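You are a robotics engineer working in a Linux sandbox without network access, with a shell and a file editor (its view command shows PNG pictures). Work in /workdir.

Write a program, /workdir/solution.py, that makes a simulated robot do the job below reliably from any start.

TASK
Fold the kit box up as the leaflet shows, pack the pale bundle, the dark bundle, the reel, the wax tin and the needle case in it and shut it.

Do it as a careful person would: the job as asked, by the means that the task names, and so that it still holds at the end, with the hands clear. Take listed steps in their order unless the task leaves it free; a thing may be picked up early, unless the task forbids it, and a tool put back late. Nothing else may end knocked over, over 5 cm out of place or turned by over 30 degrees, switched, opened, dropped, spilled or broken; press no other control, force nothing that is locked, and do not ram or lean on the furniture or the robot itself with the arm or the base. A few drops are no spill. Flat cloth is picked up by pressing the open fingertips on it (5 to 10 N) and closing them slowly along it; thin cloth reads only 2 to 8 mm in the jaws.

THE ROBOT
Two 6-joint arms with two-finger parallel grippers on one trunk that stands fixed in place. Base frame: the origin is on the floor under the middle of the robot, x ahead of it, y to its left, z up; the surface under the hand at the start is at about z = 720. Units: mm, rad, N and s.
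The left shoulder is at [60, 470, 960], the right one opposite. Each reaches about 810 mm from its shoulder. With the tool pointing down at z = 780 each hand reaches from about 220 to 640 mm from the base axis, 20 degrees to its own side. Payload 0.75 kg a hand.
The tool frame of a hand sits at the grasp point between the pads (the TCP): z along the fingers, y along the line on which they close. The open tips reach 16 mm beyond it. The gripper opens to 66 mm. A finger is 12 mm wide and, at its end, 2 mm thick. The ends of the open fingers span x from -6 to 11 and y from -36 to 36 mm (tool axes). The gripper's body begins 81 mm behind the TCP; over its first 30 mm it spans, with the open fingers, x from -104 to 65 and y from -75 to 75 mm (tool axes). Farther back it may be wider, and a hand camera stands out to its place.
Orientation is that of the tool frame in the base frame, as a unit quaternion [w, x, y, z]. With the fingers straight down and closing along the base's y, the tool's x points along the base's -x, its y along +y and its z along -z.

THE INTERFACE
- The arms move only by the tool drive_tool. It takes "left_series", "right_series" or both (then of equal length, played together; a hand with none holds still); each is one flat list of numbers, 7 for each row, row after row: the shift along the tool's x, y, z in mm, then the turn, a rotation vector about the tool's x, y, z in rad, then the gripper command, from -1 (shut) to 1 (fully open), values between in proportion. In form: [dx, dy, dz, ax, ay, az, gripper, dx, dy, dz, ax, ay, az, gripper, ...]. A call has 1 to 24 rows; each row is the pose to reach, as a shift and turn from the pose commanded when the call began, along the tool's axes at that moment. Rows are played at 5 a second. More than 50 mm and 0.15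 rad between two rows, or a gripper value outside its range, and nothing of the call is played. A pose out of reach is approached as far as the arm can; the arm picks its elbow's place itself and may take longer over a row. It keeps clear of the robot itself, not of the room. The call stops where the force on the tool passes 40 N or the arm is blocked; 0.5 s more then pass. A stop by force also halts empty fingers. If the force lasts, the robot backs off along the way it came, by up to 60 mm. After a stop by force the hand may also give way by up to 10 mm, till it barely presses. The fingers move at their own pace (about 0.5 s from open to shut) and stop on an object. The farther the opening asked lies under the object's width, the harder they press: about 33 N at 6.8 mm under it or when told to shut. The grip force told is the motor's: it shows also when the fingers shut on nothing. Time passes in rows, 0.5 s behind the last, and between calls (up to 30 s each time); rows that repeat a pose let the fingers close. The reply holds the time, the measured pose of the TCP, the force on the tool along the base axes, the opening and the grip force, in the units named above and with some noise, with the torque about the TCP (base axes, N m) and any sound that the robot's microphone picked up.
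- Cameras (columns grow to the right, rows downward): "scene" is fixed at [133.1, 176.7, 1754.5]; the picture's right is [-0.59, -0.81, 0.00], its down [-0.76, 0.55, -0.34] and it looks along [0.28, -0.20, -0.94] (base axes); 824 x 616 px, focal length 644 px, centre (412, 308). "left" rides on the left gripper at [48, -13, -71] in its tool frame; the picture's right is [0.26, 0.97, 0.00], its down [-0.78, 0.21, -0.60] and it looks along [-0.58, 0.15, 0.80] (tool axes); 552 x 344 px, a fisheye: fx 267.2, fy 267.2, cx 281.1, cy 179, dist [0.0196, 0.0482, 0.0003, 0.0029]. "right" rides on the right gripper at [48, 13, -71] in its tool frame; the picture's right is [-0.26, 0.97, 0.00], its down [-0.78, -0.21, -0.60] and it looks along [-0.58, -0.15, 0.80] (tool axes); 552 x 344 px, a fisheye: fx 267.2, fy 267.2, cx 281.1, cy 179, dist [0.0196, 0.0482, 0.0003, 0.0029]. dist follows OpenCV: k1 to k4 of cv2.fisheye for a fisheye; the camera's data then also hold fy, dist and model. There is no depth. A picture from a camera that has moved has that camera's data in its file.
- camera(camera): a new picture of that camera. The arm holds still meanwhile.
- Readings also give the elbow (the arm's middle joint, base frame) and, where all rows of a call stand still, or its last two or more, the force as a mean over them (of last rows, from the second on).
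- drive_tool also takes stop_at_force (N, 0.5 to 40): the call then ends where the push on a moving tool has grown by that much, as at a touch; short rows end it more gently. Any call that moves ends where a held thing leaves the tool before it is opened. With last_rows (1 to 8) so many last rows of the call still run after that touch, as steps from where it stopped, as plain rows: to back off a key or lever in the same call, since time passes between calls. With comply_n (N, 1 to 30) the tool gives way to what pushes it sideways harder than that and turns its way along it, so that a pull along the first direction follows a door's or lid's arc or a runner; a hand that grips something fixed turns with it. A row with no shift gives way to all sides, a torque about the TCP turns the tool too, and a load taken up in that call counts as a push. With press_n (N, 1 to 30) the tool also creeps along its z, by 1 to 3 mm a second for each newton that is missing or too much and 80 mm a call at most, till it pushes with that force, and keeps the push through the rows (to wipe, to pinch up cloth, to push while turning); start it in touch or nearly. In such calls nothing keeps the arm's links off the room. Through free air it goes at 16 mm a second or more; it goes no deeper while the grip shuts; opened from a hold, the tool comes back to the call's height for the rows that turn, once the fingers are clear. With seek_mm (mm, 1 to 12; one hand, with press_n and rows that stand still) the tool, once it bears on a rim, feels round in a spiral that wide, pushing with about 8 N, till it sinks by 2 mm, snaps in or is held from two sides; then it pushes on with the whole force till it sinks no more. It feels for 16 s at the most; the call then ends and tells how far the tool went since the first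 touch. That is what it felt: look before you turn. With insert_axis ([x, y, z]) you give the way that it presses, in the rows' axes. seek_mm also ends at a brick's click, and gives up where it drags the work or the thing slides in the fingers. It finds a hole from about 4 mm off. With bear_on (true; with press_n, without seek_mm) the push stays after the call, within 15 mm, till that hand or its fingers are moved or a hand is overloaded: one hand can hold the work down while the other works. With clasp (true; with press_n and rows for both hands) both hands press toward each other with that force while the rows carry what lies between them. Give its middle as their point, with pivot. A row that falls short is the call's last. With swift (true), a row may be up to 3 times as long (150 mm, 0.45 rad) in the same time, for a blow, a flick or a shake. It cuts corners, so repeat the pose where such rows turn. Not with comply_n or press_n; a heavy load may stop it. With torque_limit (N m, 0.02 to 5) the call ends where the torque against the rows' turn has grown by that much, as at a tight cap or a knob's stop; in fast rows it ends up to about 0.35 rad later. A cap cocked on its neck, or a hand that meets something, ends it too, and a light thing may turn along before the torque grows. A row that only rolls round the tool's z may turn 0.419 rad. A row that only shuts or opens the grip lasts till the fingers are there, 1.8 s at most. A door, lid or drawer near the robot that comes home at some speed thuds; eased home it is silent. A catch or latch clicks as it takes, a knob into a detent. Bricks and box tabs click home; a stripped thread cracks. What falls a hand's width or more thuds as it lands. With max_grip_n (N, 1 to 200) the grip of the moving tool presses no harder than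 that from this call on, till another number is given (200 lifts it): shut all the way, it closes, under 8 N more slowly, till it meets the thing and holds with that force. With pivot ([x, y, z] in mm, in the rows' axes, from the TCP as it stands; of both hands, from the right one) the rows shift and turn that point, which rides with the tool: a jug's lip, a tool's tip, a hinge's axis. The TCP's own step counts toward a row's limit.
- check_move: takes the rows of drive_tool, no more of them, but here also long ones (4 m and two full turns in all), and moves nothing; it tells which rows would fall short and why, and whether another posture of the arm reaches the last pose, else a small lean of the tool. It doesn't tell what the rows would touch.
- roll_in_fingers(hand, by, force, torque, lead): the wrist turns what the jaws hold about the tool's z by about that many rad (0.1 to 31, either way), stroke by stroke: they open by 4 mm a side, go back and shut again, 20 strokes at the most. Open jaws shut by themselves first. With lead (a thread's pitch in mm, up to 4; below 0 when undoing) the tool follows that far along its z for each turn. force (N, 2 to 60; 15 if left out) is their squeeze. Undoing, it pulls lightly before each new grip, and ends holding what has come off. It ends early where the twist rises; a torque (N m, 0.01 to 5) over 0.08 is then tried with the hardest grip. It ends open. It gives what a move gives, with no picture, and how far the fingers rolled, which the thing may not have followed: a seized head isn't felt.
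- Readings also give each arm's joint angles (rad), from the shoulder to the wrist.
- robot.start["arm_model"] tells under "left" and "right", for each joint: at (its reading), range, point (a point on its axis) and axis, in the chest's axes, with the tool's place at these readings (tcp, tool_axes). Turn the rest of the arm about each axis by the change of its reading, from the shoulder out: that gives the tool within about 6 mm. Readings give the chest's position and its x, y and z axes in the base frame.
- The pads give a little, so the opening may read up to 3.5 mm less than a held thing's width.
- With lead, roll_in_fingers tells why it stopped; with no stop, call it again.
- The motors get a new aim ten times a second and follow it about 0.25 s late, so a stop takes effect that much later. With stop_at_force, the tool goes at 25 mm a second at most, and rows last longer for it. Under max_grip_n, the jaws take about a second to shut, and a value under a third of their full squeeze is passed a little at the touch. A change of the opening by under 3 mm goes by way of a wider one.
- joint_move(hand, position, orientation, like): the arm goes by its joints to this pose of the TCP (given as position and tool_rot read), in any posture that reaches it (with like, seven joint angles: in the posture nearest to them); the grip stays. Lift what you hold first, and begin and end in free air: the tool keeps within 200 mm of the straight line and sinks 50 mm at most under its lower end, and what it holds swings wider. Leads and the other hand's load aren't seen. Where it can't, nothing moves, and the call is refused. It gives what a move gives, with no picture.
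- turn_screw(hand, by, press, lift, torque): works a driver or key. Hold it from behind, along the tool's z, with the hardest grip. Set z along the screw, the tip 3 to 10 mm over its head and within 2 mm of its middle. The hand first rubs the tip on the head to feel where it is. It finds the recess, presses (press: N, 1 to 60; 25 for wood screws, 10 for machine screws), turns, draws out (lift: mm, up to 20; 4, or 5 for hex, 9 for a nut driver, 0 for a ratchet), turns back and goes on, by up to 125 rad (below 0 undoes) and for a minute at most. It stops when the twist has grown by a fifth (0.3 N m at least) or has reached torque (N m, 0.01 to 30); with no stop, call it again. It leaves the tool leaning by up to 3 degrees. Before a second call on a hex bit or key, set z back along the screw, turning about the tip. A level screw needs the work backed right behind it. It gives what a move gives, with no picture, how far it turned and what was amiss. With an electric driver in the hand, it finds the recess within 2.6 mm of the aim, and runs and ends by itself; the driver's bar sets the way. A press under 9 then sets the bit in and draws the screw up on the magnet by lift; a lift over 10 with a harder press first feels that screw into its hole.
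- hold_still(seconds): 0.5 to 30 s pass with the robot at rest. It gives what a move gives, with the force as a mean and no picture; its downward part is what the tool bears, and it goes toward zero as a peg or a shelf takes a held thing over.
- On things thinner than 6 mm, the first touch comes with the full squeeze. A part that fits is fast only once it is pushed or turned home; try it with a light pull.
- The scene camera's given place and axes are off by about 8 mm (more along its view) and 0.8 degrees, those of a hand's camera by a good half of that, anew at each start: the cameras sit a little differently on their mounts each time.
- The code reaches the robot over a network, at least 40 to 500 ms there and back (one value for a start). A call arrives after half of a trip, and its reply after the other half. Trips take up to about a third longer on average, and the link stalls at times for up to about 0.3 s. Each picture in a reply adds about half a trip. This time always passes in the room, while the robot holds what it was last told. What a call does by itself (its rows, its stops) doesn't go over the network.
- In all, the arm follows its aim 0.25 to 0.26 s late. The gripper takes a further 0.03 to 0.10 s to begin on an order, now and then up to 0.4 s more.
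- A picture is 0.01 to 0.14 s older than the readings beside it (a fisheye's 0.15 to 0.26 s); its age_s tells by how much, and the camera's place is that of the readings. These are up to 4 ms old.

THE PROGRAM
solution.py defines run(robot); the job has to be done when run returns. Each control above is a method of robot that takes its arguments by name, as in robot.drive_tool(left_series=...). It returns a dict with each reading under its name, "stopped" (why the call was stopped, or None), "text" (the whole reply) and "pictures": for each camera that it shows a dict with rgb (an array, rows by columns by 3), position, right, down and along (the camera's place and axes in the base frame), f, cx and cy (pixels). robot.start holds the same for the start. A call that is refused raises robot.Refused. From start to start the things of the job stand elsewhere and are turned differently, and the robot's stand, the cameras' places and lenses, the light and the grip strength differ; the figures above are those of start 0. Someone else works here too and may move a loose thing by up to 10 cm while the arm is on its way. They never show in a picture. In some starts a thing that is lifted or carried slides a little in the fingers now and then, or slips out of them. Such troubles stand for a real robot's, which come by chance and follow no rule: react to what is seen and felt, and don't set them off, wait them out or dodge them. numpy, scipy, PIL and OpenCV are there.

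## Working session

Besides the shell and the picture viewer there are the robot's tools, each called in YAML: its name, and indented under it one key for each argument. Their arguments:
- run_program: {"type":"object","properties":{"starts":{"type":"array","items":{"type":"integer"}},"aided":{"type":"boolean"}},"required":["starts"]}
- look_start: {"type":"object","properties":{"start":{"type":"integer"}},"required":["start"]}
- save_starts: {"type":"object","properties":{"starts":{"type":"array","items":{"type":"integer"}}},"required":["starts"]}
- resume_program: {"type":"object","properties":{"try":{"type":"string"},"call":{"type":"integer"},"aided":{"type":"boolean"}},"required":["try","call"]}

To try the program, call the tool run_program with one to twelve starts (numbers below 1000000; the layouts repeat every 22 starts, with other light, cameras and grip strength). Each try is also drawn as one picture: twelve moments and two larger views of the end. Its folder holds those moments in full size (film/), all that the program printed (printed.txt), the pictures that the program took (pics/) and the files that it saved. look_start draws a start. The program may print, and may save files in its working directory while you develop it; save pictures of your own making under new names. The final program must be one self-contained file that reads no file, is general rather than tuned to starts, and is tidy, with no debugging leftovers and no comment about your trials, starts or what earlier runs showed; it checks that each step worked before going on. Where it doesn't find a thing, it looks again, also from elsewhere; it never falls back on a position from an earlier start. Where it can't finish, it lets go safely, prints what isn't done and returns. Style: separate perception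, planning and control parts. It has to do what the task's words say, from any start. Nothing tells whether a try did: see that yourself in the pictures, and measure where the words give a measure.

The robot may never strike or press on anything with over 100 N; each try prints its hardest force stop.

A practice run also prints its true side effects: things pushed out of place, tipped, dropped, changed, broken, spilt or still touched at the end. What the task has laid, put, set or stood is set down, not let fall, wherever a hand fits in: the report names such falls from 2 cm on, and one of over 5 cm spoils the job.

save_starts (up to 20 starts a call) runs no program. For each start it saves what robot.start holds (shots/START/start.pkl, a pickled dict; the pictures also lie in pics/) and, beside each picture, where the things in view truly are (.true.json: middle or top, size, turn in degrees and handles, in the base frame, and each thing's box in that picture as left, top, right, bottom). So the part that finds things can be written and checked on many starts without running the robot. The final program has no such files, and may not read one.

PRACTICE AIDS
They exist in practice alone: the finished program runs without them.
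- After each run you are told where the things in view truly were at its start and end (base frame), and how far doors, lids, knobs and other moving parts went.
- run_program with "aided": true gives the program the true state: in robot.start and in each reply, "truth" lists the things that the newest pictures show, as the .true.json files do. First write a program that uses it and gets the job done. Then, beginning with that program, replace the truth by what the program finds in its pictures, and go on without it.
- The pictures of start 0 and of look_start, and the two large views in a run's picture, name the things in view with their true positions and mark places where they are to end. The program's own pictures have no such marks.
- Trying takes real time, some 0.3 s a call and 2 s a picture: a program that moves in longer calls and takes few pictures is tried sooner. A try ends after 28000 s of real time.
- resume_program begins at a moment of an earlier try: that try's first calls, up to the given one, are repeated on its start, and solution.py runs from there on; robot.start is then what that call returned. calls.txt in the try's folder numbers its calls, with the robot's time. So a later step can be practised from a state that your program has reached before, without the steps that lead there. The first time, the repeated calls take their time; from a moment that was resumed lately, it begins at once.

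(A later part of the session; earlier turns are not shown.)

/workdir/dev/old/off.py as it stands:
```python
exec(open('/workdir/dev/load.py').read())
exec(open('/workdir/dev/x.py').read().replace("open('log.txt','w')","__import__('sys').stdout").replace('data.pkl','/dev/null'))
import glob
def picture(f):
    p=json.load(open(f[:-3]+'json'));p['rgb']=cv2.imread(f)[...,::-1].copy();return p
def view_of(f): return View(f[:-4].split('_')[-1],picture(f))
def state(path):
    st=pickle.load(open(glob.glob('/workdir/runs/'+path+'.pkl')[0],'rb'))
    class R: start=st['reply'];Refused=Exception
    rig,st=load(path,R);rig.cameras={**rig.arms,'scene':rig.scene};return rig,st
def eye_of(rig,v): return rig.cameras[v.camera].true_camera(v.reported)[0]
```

```bash
cd /workdir; cat dev/x.py; cat dev/e20.py; cat mk.sh; cat dev/off.py dev/ed.py; cat dev/dry.py; cat tmp/s3.py; ls runs | tail -20
```

```text
# ---- experiment helpers ----
import pickle, time, os, glob, sys, traceback
np.set_printoptions(precision=1,suppress=True,linewidth=200)
LOG=open('log.txt','w')
def log(*a):
    print(*a,file=LOG);LOG.flush()
FLAT={'left back ear':(-107.1,111.8),'back wall':(0,112.2),'left side':(-107.2,0),'front wall':(0,-112.2),'wall top':(0,-141.2),'inner wall':(0,-169.6),'right front ear':(107.1,-112.3),'left lid wing':(-96.9,222.7),'lid':(0,219.3),'left front ear':(-107.1,-112.3),'right back ear':(107.1,111.8),'right lid wing':(96.9,222.7),'lid flap':(0,321.6),'right side':(107.2,0),'':(0,0)}
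NAMES={'left side':('side',-1),'right side':('side',1),'front wall':'front','wall top':'ridge','inner wall':'inner','back wall':'back','lid':'lid','lid flap':'flap','left front ear':('front ear',-1),'right front ear':('front ear',1),'left back ear':('back ear',-1),'right back ear':('back ear',1),'left lid wing':('wing',-1),'right lid wing':('wing',1),'':'floor'}
def truthfolds(T):
    F={NAMES[n[8:]]:t['now'] for n,t in T.items() if n.startswith('kit box') and 'now' in t}
    if 'back' not in F and 'kit box lid' in T and 'kit box' in T:
        p=Box((*T['kit box']['centre'][:2],T['kit box']['yaw'])).local(T['kit box lid']['pivot']);F['back']=float(np.degrees(np.arctan2(p[2]-1,p[1]-WALL_Y)))
    return F
def truthbox(T,old=None):
    "Box from a truth dict (true frame); folds not listed are kept from old"
    folds=dict(old.folds) if old else {};new=truthfolds(T);folds.update(new)
    F=Box((0,0,0),folds).frames();a=[];b=[];seen=set(new)|{'floor'}
    for n,t in T.items():
        if n.startswith('kit box') and n[8:] in FLAT:
            p=k=NAMES[n[8:]];ok=True
            while p: ok&=p in seen or abs(folds.get(p,0))<1;p=PANELS[p].parent
            if ok: a.append(carry(F[k],vec(*FLAT[n[8:]],1.25))[:2]);b.append(t['centre'][:2])
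    if len(a)<4: return Box(vec(*T['kit box']['centre'][:2],T['kit box']['yaw']),folds) if 'kit box' in T else Box((np.nan,)*3,folds)
    a=np.array(a);b=np.array(b);a0=a-a.mean(0);b0=b-b.mean(0)
    y=np.degrees(np.arctan2((a0[:,0]*b0[:,1]-a0[:,1]*b0[:,0]).sum(),(a0*b0).sum()))
    return Box(np.r_[b.mean(0)-turn(EZ,y)[:2,:2]@a.mean(0),y],folds)
def short(k): return k if isinstance(k,str) else ''.join(w[0] for w in k[0].split())+'LR'[k[1]>0]
def folds(b,only=None): return ' '.join(f'{short(k)}={v:.0f}' for k,v in b.folds.items() if (abs(v)>1.5 if only is None else abs(v-only.folds[k])>2))
class D: task=None;offset=np.eye(4);true=None;job=None;VISION=();PEEK=();n=0
def tocal(p): return np.r_[carry(D.offset,vec(*p[:2],0))[:2],p[2]+np.degrees(rotation_vector(D.offset[:3,:3])[2])]
def union(shots): return {t['name']:t for v,_ in shots for t in v.truth}
def truththing(T,n):
    t=T[n];return Thing(n,tocal((*t['centre'][:2],t['yaw']+(90 if 'bundle' in n else 0))),max(0.,t['foot_top_z'][0]-TABLE))
class Spy:
    def __init__(s,r): s.r=r;s.count=0;s.start=r.start;s.Refused=r.Refused
    def __getattr__(s,n):
        f=getattr(s.r,n)
        def g(**k):
            s.count+=1
            try: s.last=r=f(**k)
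            except s.Refused as e: log('   !! refused',s.count,n,str(e)[:200]);raise
            odd=[l for l in r['text'].split('\n') if l and not l.startswith(('stops so far','time','left_','right_','chest','left joints','right joints'))]
            if odd and n!='camera': log('   !!',s.count,n,str(odd)[:200])
            return r
        return g
_look=Rig.look
def look(s,c):
    v=_look(s,c);v.truth=s.robot.last.get('truth',[]);v.number=s.robot.count;return v
Rig.look=look
def record(kind,eyes,shots,what,**more):
    r=eyes.room
    with open('looks.pkl','ab') as f: pickle.dump(dict(kind=kind,what=what,shots=[(v.number,v.camera,e) for v,e in shots],box=(r.box.place.copy(),dict(r.box.folds)),things={n:(t.place.copy(),t.base) for n,t in r.things.items()},T=union(shots),offset=D.offset,task=D.task,mounts={h:a.true_mount() for h,a in eyes.rig.arms.items()},**more),f)
_calibrate=Eyes.calibrate
def calibrate(s):
    _calibrate(s);T=union([s.shoot('scene')])
    if 'kit box' in T: t=truthbox(T);D.offset=on_table(s.room.box.place)@inverse(on_table(t.place));D.true=Box(s.room.box.place);log('cal',s.room.box.place,t.place)
    log('leaflet',s.room.leaflet.frame[:2,3],round(s.room.leaflet.width))
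Eyes.calibrate=calibrate
_finish=Calibration.finish
def finish(s):
    g=_finish(s);log('good',[int(v) for v in g.values()],*[c.errors for c in s.cameras.values()]);return g
Calibration.finish=finish
_see={n:getattr(Eyes,n,None) for n in('see_card','see_things','see_thing')}
def see_card(s,shots,panels,*a):
    T=union(shots);box=s.room.box;t=None
    if T:
        t=truthbox(T,Box(box.place,{**D.true.folds,**{p:box.folds[p] for p in panels}}));t.place=box.place.copy() if np.isnan(t.place[0]) else tocal(t.place);D.true=t
    record('card',s,shots,panels,true=t and (t.place,t.folds));old=Box(box.place,box.folds)
    if 'card' in D.VISION: _see['see_card'](s,shots,panels,*a)
    else: box.place[:]=t.place;box.folds.update(t.folds)
    log('##' if len(shots)>1 else '  glance','t=%d'%s.rig.reply['time'],'#%d'%s.rig.robot.count,box.place,folds(box) if len(shots)>1 else folds(box,old),*(['| TRUE',place_change(box.place,t.place),folds(t,box)] if t and 'card' in D.VISION else []))
def tell_things(s,T,names):
    for n in names:
        t=s.room.things.get(n);u=truththing(T,n) if n in T else None
        log('  thing',n,t and t.place,t and t.base,*(['| TRUE',place_change(t.place,u.place) if t else u.place] if u and 'things' in D.VISION else []),*(['tilt',T[n]['tilt']] if u and T[n]['tilt'] else []),*(['local',s.room.box.local(vec(*t.place[:2],0))[:2]] if t and t.base else []))
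def see_things(s,shots):
    T=union(shots);record('things',s,shots,None)
    if 'things' in D.VISION: _see['see_things'](s,shots)
    else: s.room.things.update({n:truththing(T,n) for n in KINDS if n in T})
    tell_things(s,T,KINDS)
def see_thing(s,shot,n):
    T=union([shot]);record('thing',s,[shot],n)
    if 'things' in D.VISION: ok=_see['see_thing'](s,shot,n)
    elif ok:=n in T: s.room.things[n]=truththing(T,n)
    tell_things(s,T,[n]);return ok
Eyes.see_card,Eyes.see_things,Eyes.see_thing=see_card,see_things,see_thing
def callers():
    f=sys._getframe(2);out=[]
    while f: out.append(f.f_code.co_name);f=f.f_back
    return out
_play=Rig.play
def play(s,aims,**o):
    _play(s,aims,**o);c=callers()
    if set(c)&{'travel','settle','look','rise','approach'} or not s.room.box: return
    tag=next(n for n in c if n not in('move','stroke','follow') or n=='move' and c.count('move')==1 and c[0]!='move') if c.count('move')<2 else 'carry'
    if 'pack' in c or 'park' in c: tag='carry'
    h=next(iter(aims)) if tag!='_tuck_flap' else list(aims)[-1];F=on_table(s.room.box.place);o=other(h);end=''
    if tag in D.PEEK:
        T={t['name']:t for k in(HANDS if tag in('shut_lid','_tuck_flap') else (h,)) for t in s.robot.camera(camera=k).get('truth',[])};b=s.room.box
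        end=' '.join(f'{short(k)}={v:.0f}' for k,v in truthfolds(T).items() if abs(v-b.folds[k])>2)
        if k:=T.get('kit box'):
            d=place_change(b.place,tocal((*k['centre'][:2],k['yaw'])));end+=(f" tilt {k['tilt']}" if k['tilt'] else '')+(f' moved {d}' if abs(d).max()>3 else '')
    log(f'    {tag[:10]:10s}',h[0],carry(inverse(F),carry(s.tool(h),TIP)),'lag',s.lag(h)@F[:3,:3],'F',(np.array(s.reply[h+'_ft_force'])@F[:3,:3]).round().astype(int),'w',s.width(h),*(['| H',s.lag(o)@F[:3,:3]] if s.drives[o].aim.push[2]<-1 else []),'#%d'%s.robot.count,end)
Rig.play=play
_team=Folder.team_up
def team_up(s,h,*a):
    st=_team(s,h,*a);t=s.rig.goal(other(h));log('   ',h,st,'holder lean',np.degrees(np.arccos(-t[2,2])).round(),s.box.local(carry(t,TIP)));return st
Folder.team_up=team_up
_over=Packer._come_over
def come_over(s,h,n,g):
    t=_over(s,h,n,g);log('   ',h,'ease %.0f'%t.ease,'lean %.0f'%np.degrees(np.arccos(-t.hold[2,2])),'width',t.width,t.start.place,'->',t.goal.place);return t
Packer._come_over=come_over
def save(job):
    rig=job.rig;r=rig.room;D.n+=1
    st=dict(errors={c:a.errors for c,a in job.eyes.cameras.items()},drives={h:{**d.__dict__,'arm':None,'aim':tuple(d.aim)} for h,d in rig.drives.items()},
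        reply={k:v for k,v in rig.reply.items() if k not in('pictures','truth')},start={k:v for k,v in D.first.items() if k!='truth'},calls=rig.robot.count,offset=D.offset,box=r.box and r.box.__dict__,true=D.true and D.true.__dict__,
        things={n:(t.place,t.base) for n,t in r.things.items()},leaflet=r.leaflet.__dict__,tries=dict(job.tries),clicks=rig.clicks,parked=job.packer.parked,task=D.task,ready=bool(job.folder),
        searched=job.eyes.searched and (job.eyes.searched[0].__dict__,[(t.name,t.place,t.base) for t in job.eyes.searched[1]]),
        overviews=[(v.camera,{**v.lens},e) for v,e in job.eyes.overviews] if job.eyes.overviews is not getattr(D,'saved',None) else None)
    D.saved=job.eyes.overviews
    st['start']['pictures']={c:{**p,'rgb':None} for c,p in st['start']['pictures'].items()}
    pickle.dump(st,open('st_%04d.pkl'%rig.robot.count,'wb'))
def restore(st,robot,folder):
    robot=Spy(robot);D.first=robot.start=st['start'];job=Job(robot);rig=job.rig;r=rig.room
    rig.reply=st['reply'];robot.count=st['calls'];D.offset=st['offset'];r.box=Box(**st['box']);D.true=st['true'] and Box(**st['true']);r.leaflet.__dict__.update(st['leaflet'])
    r.things.update({n:Thing(n,*v) for n,v in st['things'].items()});job.tries.update(st['tries']);rig.clicks=st['clicks'];job.packer.parked=st['parked'];job.folder=Folder(rig,job.eyes)
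    for c,a in job.eyes.cameras.items(): a.errors=st['errors'][c]
    for h in HANDS: d=rig.drives[h];d.__dict__.update(st['drives'][h]);d.arm=rig.arms[h];d.aim=Aim(*d.aim)
    for f in sorted(glob.glob(folder+'/st_*.pkl')):
        if int(f[-8:-4])<=st['calls'] and (o:=pickle.load(open(f,'rb'))['overviews']): job.eyes.overviews=[(View(k,p),e) for k,p,e in o]
    job.eyes.searched=st['searched'] and (Box(**st['searched'][0]),[Thing(*t) for t in st['searched'][1]])
    return job
def resume(robot,path):
    f=glob.glob('/workdir/runs/'+path+'.pkl')[0];st=pickle.load(open(f,'rb'));log('resumed',f,st['reply']['time'],robot.start['time']);job=restore(st,robot,os.path.dirname(f))
    job.tries[st['task'] if 'task' in st else max(st['tries'],key=list(st['tries']).index)]-=1;return job
_attempt=Job.attempt
def attempt(s,name,act,*a):
    if not a: D.task=name;save(s);log('==',name,s.tries[name],'t=%d'%s.rig.reply['time'],'#%d'%s.rig.robot.count)
    if name==getattr(D,'STOP',None): raise Trouble('stop')
    return _attempt(s,name,act,*a)
Job.attempt=attempt
_print=print
def print(*a,**k):
    _print(*a,**k)
    if not k and LOG is not sys.stdout: log('>>',*a)
def go(job):
    try: job.run();log('DONE t=%d'%job.rig.reply['time'])
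    except Trouble as t: log('TROUBLE',t)
    except Exception: log('CRASH',traceback.format_exc())
def fresh(robot): D.first=robot.start;return Job(Spy(robot))
def run(robot):
    D.PEEK=('roll_over','shut_lid','_tuck_flap','fold_ear','lift_lid')
    go(fresh(robot))
#!/bin/bash
# mk.sh experiment [state.pkl]
cd /workdir
{ for f in src/*.py; do cat $f; echo; echo; done; cat dev/x.py
if [ -n "$2" ]; then python3 -c "
import sys,base64,zlib
print('import base64,zlib;STATE=pickle.loads(zlib.decompress(base64.b64decode(%r)))'%base64.b64encode(zlib.compress(open(sys.argv[1],'rb').read())))" $2; fi
for e in ${1//,/ }; do cat dev/$e.py; done; } > solution.py
python3 -m py_compile solution.py
exec(open('/workdir/dev/load.py').read())
exec(open('/workdir/dev/x.py').read().replace("open('log.txt','w')","sys.stdout"))
def picture(f):
    p=json.load(open(f[:-3]+'json'));p['rgb']=cv2.imread(f)[...,::-1].copy();return p
def view_of(f): return View(f[:-4].split('_')[-1],picture(f))
def truth_of(s): return {t['name']:t for f in glob.glob(f'/workdir/shots/{s}/pics/*.true.json') for t in json.load(open(f))['things']}
def looks(run):
    out=[]
    with open(run+'/looks.pkl','rb') as f:
        while True:
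            try: out.append(pickle.load(f))
            except EOFError: return out
def sub(f,a,b):
    s=open(f).read();assert s.count(a)==1,(f,a,s.count(a));open(f,'w').write(s.replace(a,b))
def between(f,a,b,new):
    s=open(f).read();i=s.index(a);j=s.index(b,i+1) if b else len(s);open(f,'w').write(s[:i]+new+s[j:])
# dry run: python3 dev/dry.py LAYOUT... ; follows the aims exactly and reports margins
exec(open('/workdir/dev/off.py').read())
V='-v' in sys.argv;W={};rows=[0,0]
def play(self,aims,**o):
    n=max(map(len,aims.values()));rows[0]+=n;rows[1]+=1;c=callers()
    for k in range(n):
        for h,s in aims.items(): d=self.drives[h];d.command=d.advance(s[min(k,len(s)-1)])
        if k%2 and k<n-1: continue
        for h in aims:
            b=self.body(h);a=self.arms[h];q=self.drives[h].aim.joints;m=np.minimum(q-a.LOW,a.HIGH-q)
            for key,v in (('m'+h[0],(round(float(m.min()),2),int(m.argmin()))),('hands',round(gap_between(b,self.body(other(h))).min())),('room'+h[0],round(self.room.clearance(b[36:]).min()))):
                W[key]=min(W.get(key,v),v)
            if '-w' in sys.argv and (g:=self.room.clearance(b[36:])).min()<5: _print('   low',h,c[:3],36+g.argmin(),g.min().round(),self.room.box.local(b[36+g.argmin(),:3]))
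            if 'travel' in c and self.room.box: v=round(self.room.sparing(PANELS).finger_clearance(b[:36]).min());W['trav']=min(W.get('trav',v),v)
Rig.play=play;Rig.joints=lambda s,h:s.drives[h].aim.joints;Rig.anchor=lambda s,h:None
Packer._check_grip=lambda *a:None
def shoot(s,c): return (c,None)
Eyes.shoot=shoot;save=lambda j:None
def calibrate(s):
    s.room.box=truthbox(T);s.room.leaflet=find_leaflet(leaflet_foot(scene,scene.reported))
    if '-c' in sys.argv:
      for h,arm in s.rig.arms.items():
        s.shoot_from(h,survey_posture(arm,s.room,h==front_hand(s.room.box)))
        for q in calibration_postures(arm,s.room.box,s.rig.joints(h)): s.rig.travel(h,q)
        s.rig.retire(h)
Eyes.calibrate=calibrate
def see_card(s,shots,p):
    if len(shots)==1: s.room.box.folds[p[0]]=16
    elif p[0][0]=='side': s.room.box.folds.update(dict.fromkeys(p[1:],-25))
    elif p[0]=='front' and s.room.box.latched(): s.rig.clicks+=1
Eyes.see_card=see_card
Eyes.see_things=lambda s,sh:s.room.things.update({n:truththing(T,n) for n in KINDS if n not in s.room.things})
Eyes.see_thing=lambda *a:True
_bare=Eyes.is_bare
def is_bare(s,P):
    s.overviews=[(scene,scene.reported)];l,t,sh=colours_at(scene,scene.reported,P)
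    return _bare(s,P)|(l<.8*mat_colour(scene,scene.reported)[0])&(abs(P[...,1]+390)>10)&(P[...,1]>-390)
Eyes.is_bare=is_bare
def attempt(s,name,act,*a):
    t0=time.time();r=_attempt(s,name,act,*a)
    bad=min(W.get('ml',(1,))[0],W.get('mr',(1,))[0])<0 or W.get('hands',99)<42 or min(W.get('rooml',99),W.get('roomr',99))<0 or W.get('trav',99)<8
    if V or bad: _print(f'{name:26s}',W,'t=%d'%(rows[0]*.2+rows[1]*.75),'cpu %.0f'%(time.time()-t0),'BAD'*bad)
    W.clear();return r
Job.attempt=attempt
if not V: Folder.team_up=_team
if '-f' in sys.argv:
    Eyes.survey=lambda s,p:setattr(s.rig,'clicks',2)
    for n,f in dict(fold_side=lambda s,n:{n:88},fold_wing=lambda s,n:{n:88},fold_ear=lambda s,n:{n:88},raise_front=lambda s:{'front':45},roll_over=lambda s:dict.fromkeys(FRONT,89),fold_flap=lambda s:{'flap':53},lift_lid=lambda s:{'back':19},shut_lid=lambda s:dict(back=90,lid=90,flap=88)).items():
        setattr(Folder,n,lambda s,*a,f=f:s.box.folds.update(f(s,*a)))
for s in [int(a) for a in sys.argv[1:] if a[0]!='-']:
    class R: count=0;Refused=Exception;hold_still=lambda **k:None
    R.start=pickle.load(open(f'/workdir/shots/{s}/start.pkl','rb'));T=truth_of(s);scene=View('scene',R.start['pictures']['scene'])
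    job=Job(R);rows[:]=0,0;_print('--- layout',s)
    for d in job.rig.drives.values(): d.command=d.advance(d.aim);d.known=True
    go(job);_print('t=%d'%(rows[0]*.2+rows[1]*.75))
src=open('/workdir/tmp/s2.py').read();exec(src[:src.index('T={')])
def pressing_poses(arm, point):
    ahead, poses = np.degrees(np.arctan2(*(point - arm.shoulder)[1::-1])), []
    for heading, lean, twist in itertools.product((-60,-40, -20, 0, 20,40), (12, 22, 30,37, 44), range(-150, 151, 25)):
        axes = turn(EZ, ahead + arm.side * heading) @ turn(EY, -lean) @ turn(EZ, twist)
        tool = aim(-axes[:, 2], axes[:, 1], point)
        poses.append(raised(tool, TIP_HALF * abs(tool[2, 0]) + 2 * abs(tool[2, 1])))
    return [Step(tool, opening=0.0) for tool in poses]
def team(box,hand,plan,holds,panels):
    room0.box=box;room=room0.sparing(n for n in box.standing() if n not in panels);arm,holder=arms[hand],arms[other(hand)]
    top=lambda xs,k,n:sorted(xs,key=lambda x:-k(x))[:n]
    styles=top(STYLES,lambda s:comfort(arm,plan(s),room),12);holds=top(holds,lambda h:comfort(holder,[h],room),60)
    A=[(comfort(arm,plan(s),room),stroke_body(arm,plan(s)+[plan(s)[-1]._replace(tool=raised(plan(s)[-1].tool,60))]),s) for s in styles]
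    B=[(comfort(holder,[h],room),stroke_body(holder,[h]),h) for h in holds]
    best=max(((min(a[0],b[0],(g:=gap_between(a[1],b[1]).min())-30),a,b,g) for a in A for b in B),key=lambda r:r[0]);_,a,b,g=best
    return '%3.0f/%3.0f g%3.0f L%3d h%2.0f'%(a[0],b[0],g,a[2].lean,np.degrees(np.arccos(-b[2].tool[2,2])))
w=int(sys.argv[1]);F={**UP,**({('wing',-1):88} if w>0 else {})};t=time.time()
for off,hy in ((35,195),):
  for kind in('catch','sweep'):
    print(kind,w,'off',off,'hold y',hy)
    for y in (-70,-100,-130): print('  y',y,' | '.join(f'x{x} '+(catch(b:=Box((x,y,0),F),'left',('wing',w),off,on(b,'right',[-w*20,-w*45],[hy,hy+15])) if kind=='catch' else sweep(b:=Box((x,y,0),F),'left',('wing',w),off,on(b,'right',[-w*25,-w*50],[hy-20,hy]),163)) for x in (375,400)),flush=True)
print(time.time()-t)
034_start13
035_start13
036_start13
037_start13
038_start13
039_start13
040_start110
040_start112
040_start116
040_start117
040_start119
040_start121
040_start123
040_start125
040_start126
040_start127
040_start129
040_start131
041_start119
042_start119
```

```bash
cd /workdir; cat tmp/s2.py; cat dev/e21.py; cat dev/load.py; for d in runs/040_start*; do echo $d $(grep -c '^==' $d/log.txt) $(tail -1 $d/log.txt | cut -c1-100); done; grep -n '^==\|^##\|>>' runs/040_start116/log.txt | cut -c1-200 | head -90
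```

```text
exec(open('/workdir/dev/off.py').read())
s=pickle.load(open('shots/0/start.pkl','rb'));arms={h:Arm(h,s) for h in HANDS}
room0=Room();room0.leaflet=Leaflet(vec(640,-600),vec(640,600))
def team(box,hand,plan,holds,panels):
    room0.box=box;room=room0.sparing(n for n in box.standing() if n not in panels);arm,holder=arms[hand],arms[other(hand)]
    style=easiest(arm,room,plan)
    for _ in range(2):
        steps=plan(style);swept=stroke_body(arm,steps+[steps[-1]._replace(tool=raised(steps[-1].tool,60))])
        hold=easiest_step(holder,room,holds,swept);hb=stroke_body(holder,[hold._replace(opening=0.0)]);style=easiest(arm,room,plan,STYLES,hb)
    return '%3.0f/%3.0f L%3d h%2.0f'%(comfort(arm,plan(style),room,hb),comfort(holder,[hold],room,swept),style.lean,np.degrees(np.arccos(-hold.tool[2,2])))
def on(box,h,xs,ys): return [st for x in xs for y in ys for st in pressing_poses(arms[h],box.point(x,y,THICK))]
def cr(box,n,off):
    c=Crease(box,n);c.origin=c.origin+box.way(0,off);return c
def catch(box,h,n,off,holds):
    c=cr(box,n,off);return team(box,h,lambda st:[hook_step(st,c,c.at(0,c.reach),6,0)]+lift_steps(st,c,11)[1::2],holds,[n])
def sweep(box,h,n,off,holds,a):
    c=cr(box,n,off);return team(box,h,lambda st:[hook_step(st,c,c.at(0,c.reach),6,2)]+[sweep_step(st,c,v) for v in(70,110,a)],holds,[n])
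UP={**dict.fromkeys(SIDES,90),**dict.fromkeys(EARS,95),**dict.fromkeys(FRONT,90)}
T={'catch near':lambda p:catch(b:=Box(p),'right',('side',-1),0,on(b,'left',[25],[10])),
'catch far':lambda p:catch(b:=Box(p,{('side',-1):88}),'right',('side',1),-25,on(b,'left',[-15],[0])),
'sweep far':lambda p:sweep(b:=Box(p,{('side',-1):88}),'right',('side',1),-30,on(b,'left',[-45,-20],[15,45]),156),
'sweep near':lambda p:sweep(b:=Box(p),'right',('side',-1),-30,on(b,'left',[45,20],[15,45]),156),
'catch wing-':lambda p:catch(b:=Box(p,UP),'left',('wing',-1),0,on(b,'right',[20],[205])),
'catch wing+':lambda p:catch(b:=Box(p,{**UP,('wing',-1):88}),'left',('wing',1),0,on(b,'right',[-20],[205])),
'sweep wing-':lambda p:sweep(b:=Box(p,UP),'left',('wing',-1),-15,on(b,'right',[25,50],[190]),163),
'sweep wing+':lambda p:sweep(b:=Box(p,{**UP,('wing',-1):88}),'left',('wing',1),-15,on(b,'right',[-25,-50],[190]),163),
'flap':lambda p:sweep(b:=Box(p,{**UP,**dict.fromkeys(WINGS,88)}),'left','flap',0,on(b,'right',[0],[160,185]),103),
}
for n in sys.argv[1:]:
    for k,f in T.items():
        if k.startswith(n):
            print(k)
            for y in ((20,-10,-40) if 'near' in k or 'far' in k else (-100,-140,-180)): print('  y',y,' | '.join(f'x{x} '+f((x,y,0)) for x in (360,380,400,420)),flush=True)
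def peek(job,h):
    T={t['name']:t for t in job.rig.robot.camera(camera=h).get('truth',[])}
    k=T.get('kit box');return truthfolds(T),k and vec(*k['centre'][:2],k['yaw'])
def trial(job,h,name,y,style,preload=11,rows=2,top=15,tilt=6,down=6,again=False,lift=None):
    global FORK_TILT
    FORK_TILT=tilt
    f=job.folder;rig=job.rig;c=Crease(f.box,name);c.origin=c.origin+f.box.way(0,y);edge=c.at(0,c.reach)
    rig.play=lambda a,**o:_play(rig,a,**o)
    rig.move(h,hook_step(style,c,edge,8,25)._replace(pace=15),hook_step(style,c,edge,6,6));rig.settle(h)
    touch=hook_step(style,c,edge,0,0)
    rig.move(h,hook_step(style,c,edge,6,0,-4*EZ),hook_step(style,c,edge,6,0,-11*EZ))
    for shove in (8,10,12,14,16):
        rig.accept(h);f.stroke(h,Step(shifted(rig.tool(h),-1.5*c.out),-shove*c.out-down*EZ))
        if (rig.tool(h)-touch.tool)[:3,3]@c.out<1.0: break
    t0=carry(rig.tool(h),TIP);offset=t0-carry(touch.tool,TIP);rig.accept(h)
    steps=[fork_step(style,c,c.at(a,c.reach)-THICK/2*c.ray(a+90)+offset,(lift or c.moment(a)/c.reach)*c.ray(a+90)-preload*c.ray(a),pace=40) for a in np.linspace(0,top,rows+1)[1:]]
    f.stroke(h,*steps)
    t1=carry(rig.tool(h),TIP);F1,p1=peek(job,h);rig.robot.hold_still(seconds=1.0);F2,p2=peek(job,h)
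    R=on_table(f.box.place)[:3,:3]
    log(f'y{y} {tuple(style)} pre{preload} rows{rows} tilt{tilt} down{down} shove{shove}','at',f.box.local(t0),'moved',(t1-t0)@R,'angle',F1.get(name),F2.get(name),'slip %.1f'%((t1-t0)[2]-c.reach*sind(F1.get(name,0))),p1)
    rig.accept(h)
    f.stroke(h,Step(shifted(rig.tool(h),3*c.out),pace=12),hook_step(style,c,edge,12,25)._replace(pace=12))
    job.eyes.glance(h,[name])
def run(robot):
    job=resume(robot,'040_start119/st_0163');f=job.folder;rig=job.rig;name=('side',-1);h='right'
    c=Crease(f.box,name);st=Style(-10,-1)
    body=stroke_body(rig.arms[h],[hook_step(st,c,c.at(0,c.reach)+f.box.way(0,y),6,2) for y in(-10,10)])
    hold=easiest_step(rig.arms['left'],f.room,f.on_card('left',[30],[10]),body)
    log('gap',gap_between(body,stroke_body(rig.arms['left'],[hold])).min())
    f.press('left',hold,22)
    rig.approach(h,hook_step(st,c,c.at(0,c.reach),6,20).tool,OPEN)
    try:
        for k in [dict(),dict(rows=1),dict(rows=5),dict(preload=7),dict(preload=15),dict(preload=19),dict(tilt=12),dict(tilt=3),dict(down=2),dict(down=10),dict(style=Style(0,-1)),dict(style=Style(-25,-1)),dict(style=Style(15,-1)),dict(style=Style(30,-1)),dict(y=-30)]:
            trial(job,h,name,**{'y':0,'style':st,**k})
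    except Exception: log(traceback.format_exc())
import glob
for _f in sorted(glob.glob('/workdir/src/*.py')): exec(compile(open(_f).read(),_f,'exec'))
import pickle,time,json
np.set_printoptions(precision=2,suppress=True,linewidth=200)
runs/040_start110 27 TROUBLE bring the card within reach
runs/040_start112 10 TROUBLE fold side +1
runs/040_start116 42 TROUBLE pack the pale bundle
runs/040_start117 25 TROUBLE bring the card within reach
runs/040_start119 14 TROUBLE fold side -1
runs/040_start121 11 TROUBLE fold side -1
runs/040_start123 25 TROUBLE bring the card within reach
runs/040_start125 14 TROUBLE fold side -1
runs/040_start126 15 TROUBLE bring the card within reach
runs/040_start127 11 TROUBLE fold side -1
runs/040_start129 14 TROUBLE fold side +1
runs/040_start131 40 TROUBLE pack the pale bundle
1:== find the flat card 1 t=0 #0
5:== find the pale bundle 1 t=166 #97
11:== put the reel aside 1 t=209 #118
22:== put the needle case aside 1 t=241 #135
33:== bring the card within reach 1 t=276 #158
40:## t=341 #189 [401.2   0.5   0.5] 
41:== fold side -1 1 t=341 #189
66:## t=436 #237 [406.8   0.8   3.8] sL=79 feL=-13 beL=-13
67:== fold side -1 2 t=436 #237
78:## t=522 #269 [407.2   0.6   3.9] sL=94 feL=-36 beL=-36
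79:== fold side +1 1 t=522 #269
101:## t=621 #318 [402.5  -4.5  -0.2] sL=93 feL=-36 beL=-36 sR=76 feR=-3 beR=-3
102:== fold side +1 2 t=621 #318
113:## t=712 #352 [401.8  -3.1  -0.5] sL=93 feL=-36 beL=-36 sR=88 feR=-14 beR=-14
114:== fold front ear -1 1 t=712 #352
125:>> Setback (fold front ear -1): a move was cut short: stopped in row 1 (left hand): the force on the tool passed its limit at 40 N (the readings are from after the stop); the commanded pose is now
127:## t=796 #390 [409.3  -5.9  -0. ] sL=88 feL=94 beL=-36 sR=88 feR=-14 beR=-14
128:== fold front ear +1 1 t=796 #390
139:>> Setback (fold front ear +1): a move was cut short: stopped in row 2 (left hand): the force on the tool passed its limit at 40 N (the readings are from after the stop); the commanded pose is now
141:## t=881 #430 [407.1  -6.6  -0.1] sL=88 feL=94 beL=-36 sR=88 feR=94 beR=-14
142:== fold back ear -1 1 t=881 #430
153:## t=962 #469 [434.6   6.2   0.6] sL=87 feL=94 beL=96 sR=88 feR=94 beR=-14
154:== bring the card within reach 2 t=962 #469
165:## t=1025 #502 [403.9   3.3   0.4] sL=87 feL=94 beL=96 sR=88 feR=94 beR=-14
166:== fold back ear +1 1 t=1025 #502
175:>> Setback (fold back ear +1): a move was cut short: stopped in row 4 (left hand): the held thing left the tool; the commanded pose is now the measured one
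178:## t=1102 #539 [417.9   9.    2.5] sL=87 feL=94 beL=96 sR=88 feR=94 beR=85
179:== raise the front wall 1 t=1102 #539
203:## t=1206 #589 [420.1   9.6   2.3] front=44 sL=87 feL=94 beL=96 sR=88 feR=94 beR=85
204:== roll the front wall over 1 t=1206 #589
223:## t=1291 #646 [420.8   6.7   1.7] front=90 ridge=79 inner=100 sL=91 feL=90 beL=96 sR=90 feR=90 beR=85
224:== seat the tabs 1 t=1291 #646
230:## t=1329 #664 [420.1   4.7   1.4] front=89 ridge=90 inner=89 sL=91 feL=90 beL=96 sR=90 feR=90 beR=85
231:== bring the card within reach 3 t=1329 #664
242:## t=1389 #697 [394.9 -68.8  -0.5] front=89 ridge=90 inner=89 sL=91 feL=90 beL=96 sR=90 feR=90 beR=85
243:== fold wing -1 1 t=1389 #697
272:## t=1482 #750 [396.3 -70.2  -1.6] front=89 ridge=90 inner=89 sL=91 feL=90 beL=96 wL=88 sR=90 feR=90 beR=70
273:== fold wing +1 1 t=1482 #750
289:## t=1562 #790 [397.1 -69.2  -1.1] front=89 ridge=90 inner=89 sL=91 feL=90 beL=96 wL=88 sR=90 feR=90 beR=70 wR=89
290:== fold the flap 1 t=1562 #790
306:## t=1632 #828 [394.3 -73.3  -1.5] front=89 ridge=90 inner=89 flap=55 sL=91 feL=90 beL=96 wL=88 sR=90 feR=90 beR=70 wR=89
307:== raise the back wall 1 t=1632 #828
316:>> Setback (raise the back wall): a move was cut short: stopped in row 3 (left hand): the force on the tool passed its limit at 40 N (the readings are from after the stop); the commanded pose is n
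318:## t=1702 #863 [302.5 147.5  -2.9] front=90 ridge=80 inner=99 lid=22 flap=42 sL=91 feL=90 beL=96 wL=88 sR=89 feR=90 beR=74 wR=89
319:== bring the card within reach 4 t=1702 #863
329:## t=1764 #896 [389.2 -68.9   0.5] front=90 ridge=80 inner=99 lid=4 flap=43 sL=91 feL=90 beL=96 wL=88 sR=89 feR=90 beR=74 wR=89
330:== raise the back wall 2 t=1764 #896
339:>> Setback (raise the back wall): a move was cut short: stopped in row 3 (left hand): the force on the tool passed its limit at 40 N (the readings are from after the stop); the commanded pose is n
341:## t=1834 #933 [309.2 155.1  -2.8] front=90 ridge=77 inner=102 back=4 lid=22 flap=42 sL=91 feL=90 beL=95 wL=88 sR=88 feR=90 beR=79 wR=89
342:== bring the card within reach 5 t=1834 #933
353:## t=1890 #963 [388.3 -67.8  -0.4] front=90 ridge=77 inner=102 lid=4 flap=43 sL=91 feL=90 beL=95 wL=88 sR=89 feR=90 beR=79 wR=89
354:== raise the back wall 3 t=1890 #963
364:## t=1961 #999 [388.5 -66.4  -0.4] front=90 ridge=77 inner=102 back=21 lid=15 flap=52 sL=91 feL=90 beL=95 wL=88 sR=88 feR=90 beR=85 wR=89
365:== pack the pale bundle 1 t=1961 #999
376:== pack the dark bundle 1 t=2010 #1023
387:== pack the reel 1 t=2055 #1043
398:== pack the wax tin 1 t=2101 #1068
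409:== pack the needle case 1 t=2153 #1094
420:== shut the lid 1 t=2191 #1117
424:>> Setback (shut the lid): a move was cut short: stopped in row 11 (left hand): the force on the tool passed its limit at 40 N (the readings are from after the stop); the commanded pose is now the
426:## t=2254 #1145 [412.6 -76.5  -8.4] front=90 ridge=77 inner=102 back=22 lid=22 flap=52 sL=90 feL=90 beL=96 wL=88 sR=89 feR=90 beR=85 wR=88
427:== pack the pale bundle 2 t=2254 #1145
434:>> Setback (pack the pale bundle): the pale bundle is not in the jaws
436:== find the pale bundle 2 t=2292 #1164
442:== pack the pale bundle 3 t=2328 #1185
448:>> Setback (pack the pale bundle): the pale bundle is not in the jaws
450:== find the pale bundle 3 t=2358 #1201
456:== shut the lid 2 t=2388 #1222
460:>> Setback (shut the lid): a move was cut short: stopped in row 10 (left hand): the force on the tool passed its limit at 40 N (the readings are from after the stop); the commanded pose is now the
462:## t=2450 #1250 [430.1 -92.7 -14.2] front=90 ridge=77 inner=102 back=20 lid=22 flap=52 sL=90 feL=90 beL=96 wL=87 sR=89 feR=90 beR=85 wR=87
463:== pack the pale bundle 4 t=2450 #1250
470:>> Setback (pack the pale bundle): the pale bundle is not in the jaws
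472:== find the pale bundle 4 t=2484 #1269
478:== shut the lid 3 t=2531 #1292
498:## t=2631 #1372 [ 425.2 -224.    -5.7] front=90 ridge=78 inner=102 back=23 lid=42 flap=54 sL=90 feL=90 beL=96 wL=87 sR=89 feR=90 beR=85 wR=86
499:== pack the pale bundle 5 t=2631 #1372
500:>> Setback (pack the pale bundle): no bare spot for the pale bundle
501:== pack the pale bundle 6 t=2631 #1372
502:>> Setback (pack the pale bundle): no bare spot for the pale bundle
```

```bash
cd /workdir; for d in runs/040_start* runs/041* runs/042*; do f=$(ls $d/st_*.pkl 2>/dev/null| head -1); l=$(ls $d/st_*.pkl 2>/dev/null| tail -1); echo $d $(date -r ${f:-$d} +%T) $(date -r ${l:-$d} +%T) $(date -r $d/log.txt +%T) $(date -r $d/calls.txt +%T) $(grep '^==' $d/log.txt | tail -1 | grep -o 't=.*') $(ls $d/pics/*.png | wc -l); done; ls runs/040_start116 | grep -v st_; sed -n 354,426p runs/040_start116/log.txt | cut -c1-170
```

```text
runs/040_start110 19:57:39 20:50:29 20:51:38 00:00:00 t=1802 #932 163
runs/040_start112 19:57:40 20:16:40 20:18:24 00:00:00 t=648 #327 66
runs/040_start116 19:57:40 21:13:11 21:13:13 00:00:00 t=2631 #1372 248
runs/040_start117 19:58:15 20:56:22 20:57:55 00:00:00 t=2121 #938 159
runs/040_start119 19:58:15 20:26:37 20:28:02 00:00:00 t=955 #543 96
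runs/040_start121 19:58:49 20:23:40 20:25:02 00:00:00 t=795 #476 89
runs/040_start123 19:58:15 20:49:23 20:50:56 00:00:00 t=1825 #946 163
runs/040_start125 19:58:52 20:26:02 20:27:29 00:00:00 t=902 #539 95
runs/040_start126 19:58:51 20:33:13 20:34:43 00:00:00 t=1193 #595 100
runs/040_start127 19:58:50 20:16:38 20:18:33 00:00:00 t=676 #319 69
runs/040_start129 19:58:16 20:24:20 20:26:02 00:00:00 t=907 #495 85
runs/040_start131 19:57:39 21:10:48 21:11:49 00:00:00 t=2327 #1347 217
runs/041_start119 21:28:25 21:28:25 21:27:38 00:00:00 4
runs/042_start119 21:34:31 21:34:31 21:33:32 00:00:00 16
calls.txt
film
film.png
log.txt
looks.pkl
pics
printed.txt
solution.py
== raise the back wall 3 t=1890 #963
    press      r [-0.4 -0.3  3.9] lag [-0.4 -0.3 -0.4] F [-9 -8 17] w 0.0 #967 
    press      r [-0.2 -0.2  3.7] lag [0.2 0.2 0.1] F [-6 -5 28] w 0.0 #968 
    left Style(lean=-10, flip=1) holder lean 22.0 [-0.4 -0.3  3.6]
    lift_lid   l [  4.1 308.1  35.1] lag [-0.5 -2.7 -1.6] F [-5  2  3] w 1.8 | H [0.3 0.4 0.1] #976 flap=51
    lift_lid   l [  3.  263.5 130.9] lag [-1.6 -3.8 -1.4] F [-4  3 -1] w 1.8 | H [ 0.1  0.5 -0. ] #978 flap=56 lid=23 back=16
    lift_lid   l [  1.7 192.  196.4] lag [-3.  -2.6 -3.8] F [-7  8 -7] w 2.0 | H [-0.3  1.4  0.2] #980 beR=84
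    lift_lid   l [  5.1 136.2 221.6] lag [ 0.4  0.  -4. ] F [-12  17 -14] w 1.8 | H [0.7 2.  0.1] #982 flap=31 back=63 beR=87
    lift_lid   l [  4.8 230.8 170.8] lag [ 0.2 -2.5 -0.4] F [ 10 -12  -4] w 1.8 | H [ 0.7  2.1 -0. ] #984 flap=52 beR=85 lid=17 back=33
    lift_lid   l [  3.7 232.5 171. ] lag [-0.9 -0.8 -0.2] F [ 2 -3 -4] w 49.7 | H [ 0.7  2.1 -0. ] #986 flap=52 beR=85 back=22
## t=1961 #999 [388.5 -66.4  -0.4] front=90 ridge=77 inner=102 back=21 lid=15 flap=52 sL=91 feL=90 beL=95 wL=88 sR=88 feR=90 beR=85 wR=89
== pack the pale bundle 1 t=1961 #999
  thing pale bundle [549.6 466.9 243.9] 0.0
    left ease 3 lean 25 width 25 [549.6 466.9 243.9] -> [426.8 -24.7  89.6]
    carry      l [152.2 519.7  38.8] lag [ 1.2 -1.8 -0. ] F [-6  1  3] w 48.9 #1003 
    carry      l [155.7 533.1   8.1] lag [-1.5 -1.4  0.1] F [-7  1  4] w 48.9 #1008 
    carry      l [157.7 535.1   7.8] lag [ 0.5  0.6 -0.2] F [-7  0  4] w 24.2 #1010 
    carry      l [34.5 41.9 38.8] lag [-3.5 -0.1 -3.7] F [-3  4  3] w 24.2 #1013 
    carry      l [37.3 42.7 10.8] lag [-0.7  0.7  0.3] F [0 0 4] w 24.2 #1018 
    carry      l [36.9 42.1 10.3] lag [-1.1  0.1 -0.2] F [-8 10  3] w 31.2 #1019 
    carry      l [ 41.6  57.6 111.4] lag [ 3.6 -1.3  2.6] F [ 10 -11  -5] w 65.5 #1020 
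  thing pale bundle [427.1 -22.   88.9] 3.0 local [38.3 44.7]
== pack the dark bundle 1 t=2010 #1023
  thing dark bundle [377.7 517.1 -71.1] 0.0
    left ease 4 lean 15 width 25 [377.7 517.1 -71.1] -> [350.8 -24.1 269.6]
    carry      l [-18.4 591.2  42.7] lag [-0.4 -0.5  1.8] F [0 1 3] w 48.8 #1027 
    carry      l [-17.7 582.8   6.5] lag [-2.6 -0.6 -1.5] F [-4 -1  5] w 48.8 #1031 
    carry      l [-14.5 581.7   7.2] lag [ 0.6 -1.7 -0.8] F [-4 -2  2] w 24.2 #1034 
    carry      l [-37.8  42.4  42.5] lag [ 0.2  0.4 -0. ] F [-1  2  2] w 24.2 #1037 
    carry      l [-39.7  40.7   9.6] lag [-1.7 -1.3 -0.9] F [-1  2  5] w 24.2 #1038 
    carry      l [-40.   41.1   7.7] lag [-2.  -0.9 -2.8] F [-3  6  2] w 31.2 #1039 
    carry      l [-35.1  52.3 110.5] lag [ 2.9 -0.1 -0.6] F [  7 -11  -4] w 66.0 #1040 
  thing dark bundle [349.1 -23.9 268.9] 3.0 local [-39.7  42.2]
== pack the reel 1 t=2055 #1043
  thing reel [ 302.8 -319.8  -74.1] 0.0
    right ease 16 lean 15 width 48 [ 302.8 -319.8  100. ] -> [421.3 -95.6 134.6]
    carry      r [ -86.2 -245.    39.2] lag [-0.8  0.4 -1.6] F [1 1 4] w 66.0 #1047 
    carry      r [ -84.1 -255.4    9. ] lag [-0.3 -1.3  1. ] F [0 1 4] w 66.0 #1052 
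    carry      r [ -82.9 -255.1    9. ] lag [ 1. -1.  1.] F [4 5 0] w 45.9 #1056 
    carry      r [ 30.1 -27.3  42.2] lag [-2.9  1.7 -0.3] F [-1 -1  3] w 45.8 #1058 
    carry      r [ 33.4 -28.6  13.2] lag [0.4 0.4 2.7] F [-6 -9  9] w 45.8 #1063 
    carry      r [ 33.7 -27.9  10.5] lag [0.7 1.1 0. ] F [-6 -8  2] w 53.8 #1064 
    carry      r [ 26.9 -21.9 112.9] lag [ 1.2 -0.2  1.8] F [ 1  2 -5] w 65.8 #1065 
  thing reel [422.  -94.  -38.1] 3.0 local [ 33.7 -27.3]
== pack the wax tin 1 t=2101 #1068
  thing wax tin [ 635.  -163.2 -117.1] 0.0
    right ease -1 lean 25 width 46 [ 635.  -163.2   20. ] -> [351.3 -91.1 359.6]
    carry      r [ 231.8 -100.7   37.7] lag [-1.9 -0.7 -1.1] F [-10  -5   5] w 65.8 #1072 
    carry      r [247.5 -95.5   9.5] lag [ 0.3 -0.6  1.5] F [-13  -7   3] w 65.8 #1077 
    carry      r [246.1 -93.1   8. ] lag [-1.1  1.8  0. ] F [16  9  0] w 44.2 #1082 
    carry      r [-38.8 -26.6  40.3] lag [-1.8 -1.6 -2.2] F [-2 -2  3] w 44.2 #1084 
    carry      r [-36.6 -23.8  11. ] lag [0.4 1.2 0.5] F [-4 -8 13] w 44.2 #1089 
    carry      r [-37.5 -22.9   8.4] lag [-0.5  2.1 -2.1] F [-1 -5  3] w 52.3 #1090 
    carry      r [-55.5 -23.5 109.5] lag [-1.6  1.5  0.7] F [ 4  8 -5] w 66.0 #1091 
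  thing wax tin [ 352.   -89.9 -137.1] 3.0 local [-36.3 -23.8]
== pack the needle case 1 t=2153 #1094
  thing needle case [ 462.8 -315.  -150.1] 0.0
    right ease 2 lean 0 width 22 [ 462.8 -315.  -150.1] -> [388.7 -39.4 269.6]
    carry      r [  76.7 -248.4   40.1] lag [ 0.6 -0.4 -1.9] F [1 0 3] w 46.0 #1098 
    carry      r [  77.8 -247.6    8.5] lag [1.6 0.4 0.5] F [-6 -3  3] w 46.0 #1103 
    carry      r [  77.7 -248.5    8. ] lag [ 1.5 -0.5  0. ] F [-8 -3  4] w 20.8 #1105 
    carry      r [-1.8 26.6 41.3] lag [-1.8 -0.4 -1.2] F [-6 -6  2] w 20.8 #1107 
    carry      r [-1.3 27.3 12.2] lag [-1.3  0.3  1.7] F [-4 -5  8] w 20.8 #1112 
    carry      r [-1.1 27.5  9.9] lag [-1.1  0.5 -0.6] F [-6 -9  2] w 27.8 #1113 
    carry      r [  0.6  24.5 111.4] lag [ 0.6 -2.5 -1.1] F [ 2  2 -5] w 65.5 #1114 
  thing needle case [388.1 -39.9 -91.1] 3.0 local [-0.6 26.5]
== shut the lid 1 t=2191 #1117
    press      r [ -0.3 -84.   55.5] lag [-0.3 -0.9  1.8] F [-9 -5 17] w 0.0 #1124 
    press      r [  1.  -85.3  53.7] lag [ 1.3 -1.3 -1.4] F [-5 -5 28] w 0.0 #1125 
   !! 1132 drive_tool ['stopped in row 11 (left hand): the force on the tool passed its limit at 40 N (the readings are from after the stop); the commanded pose is now th
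>> Setback (shut the lid): a move was cut short: stopped in row 11 (left hand): the force on the tool passed its limit at 40 N (the readings are from after the stop); the
    withdraw   r [  29.8 -116.4  159.7] lag [ 8.6 -5.8 21.4] F [ 1  1 -7] w 12.0 #1133 
## t=2254 #1145 [412.6 -76.5  -8.4] front=90 ridge=77 inner=102 back=22 lid=22 flap=52 sL=90 feL=90 beL=96 wL=88 sR=89 feR=90 beR=85 wR=88
```

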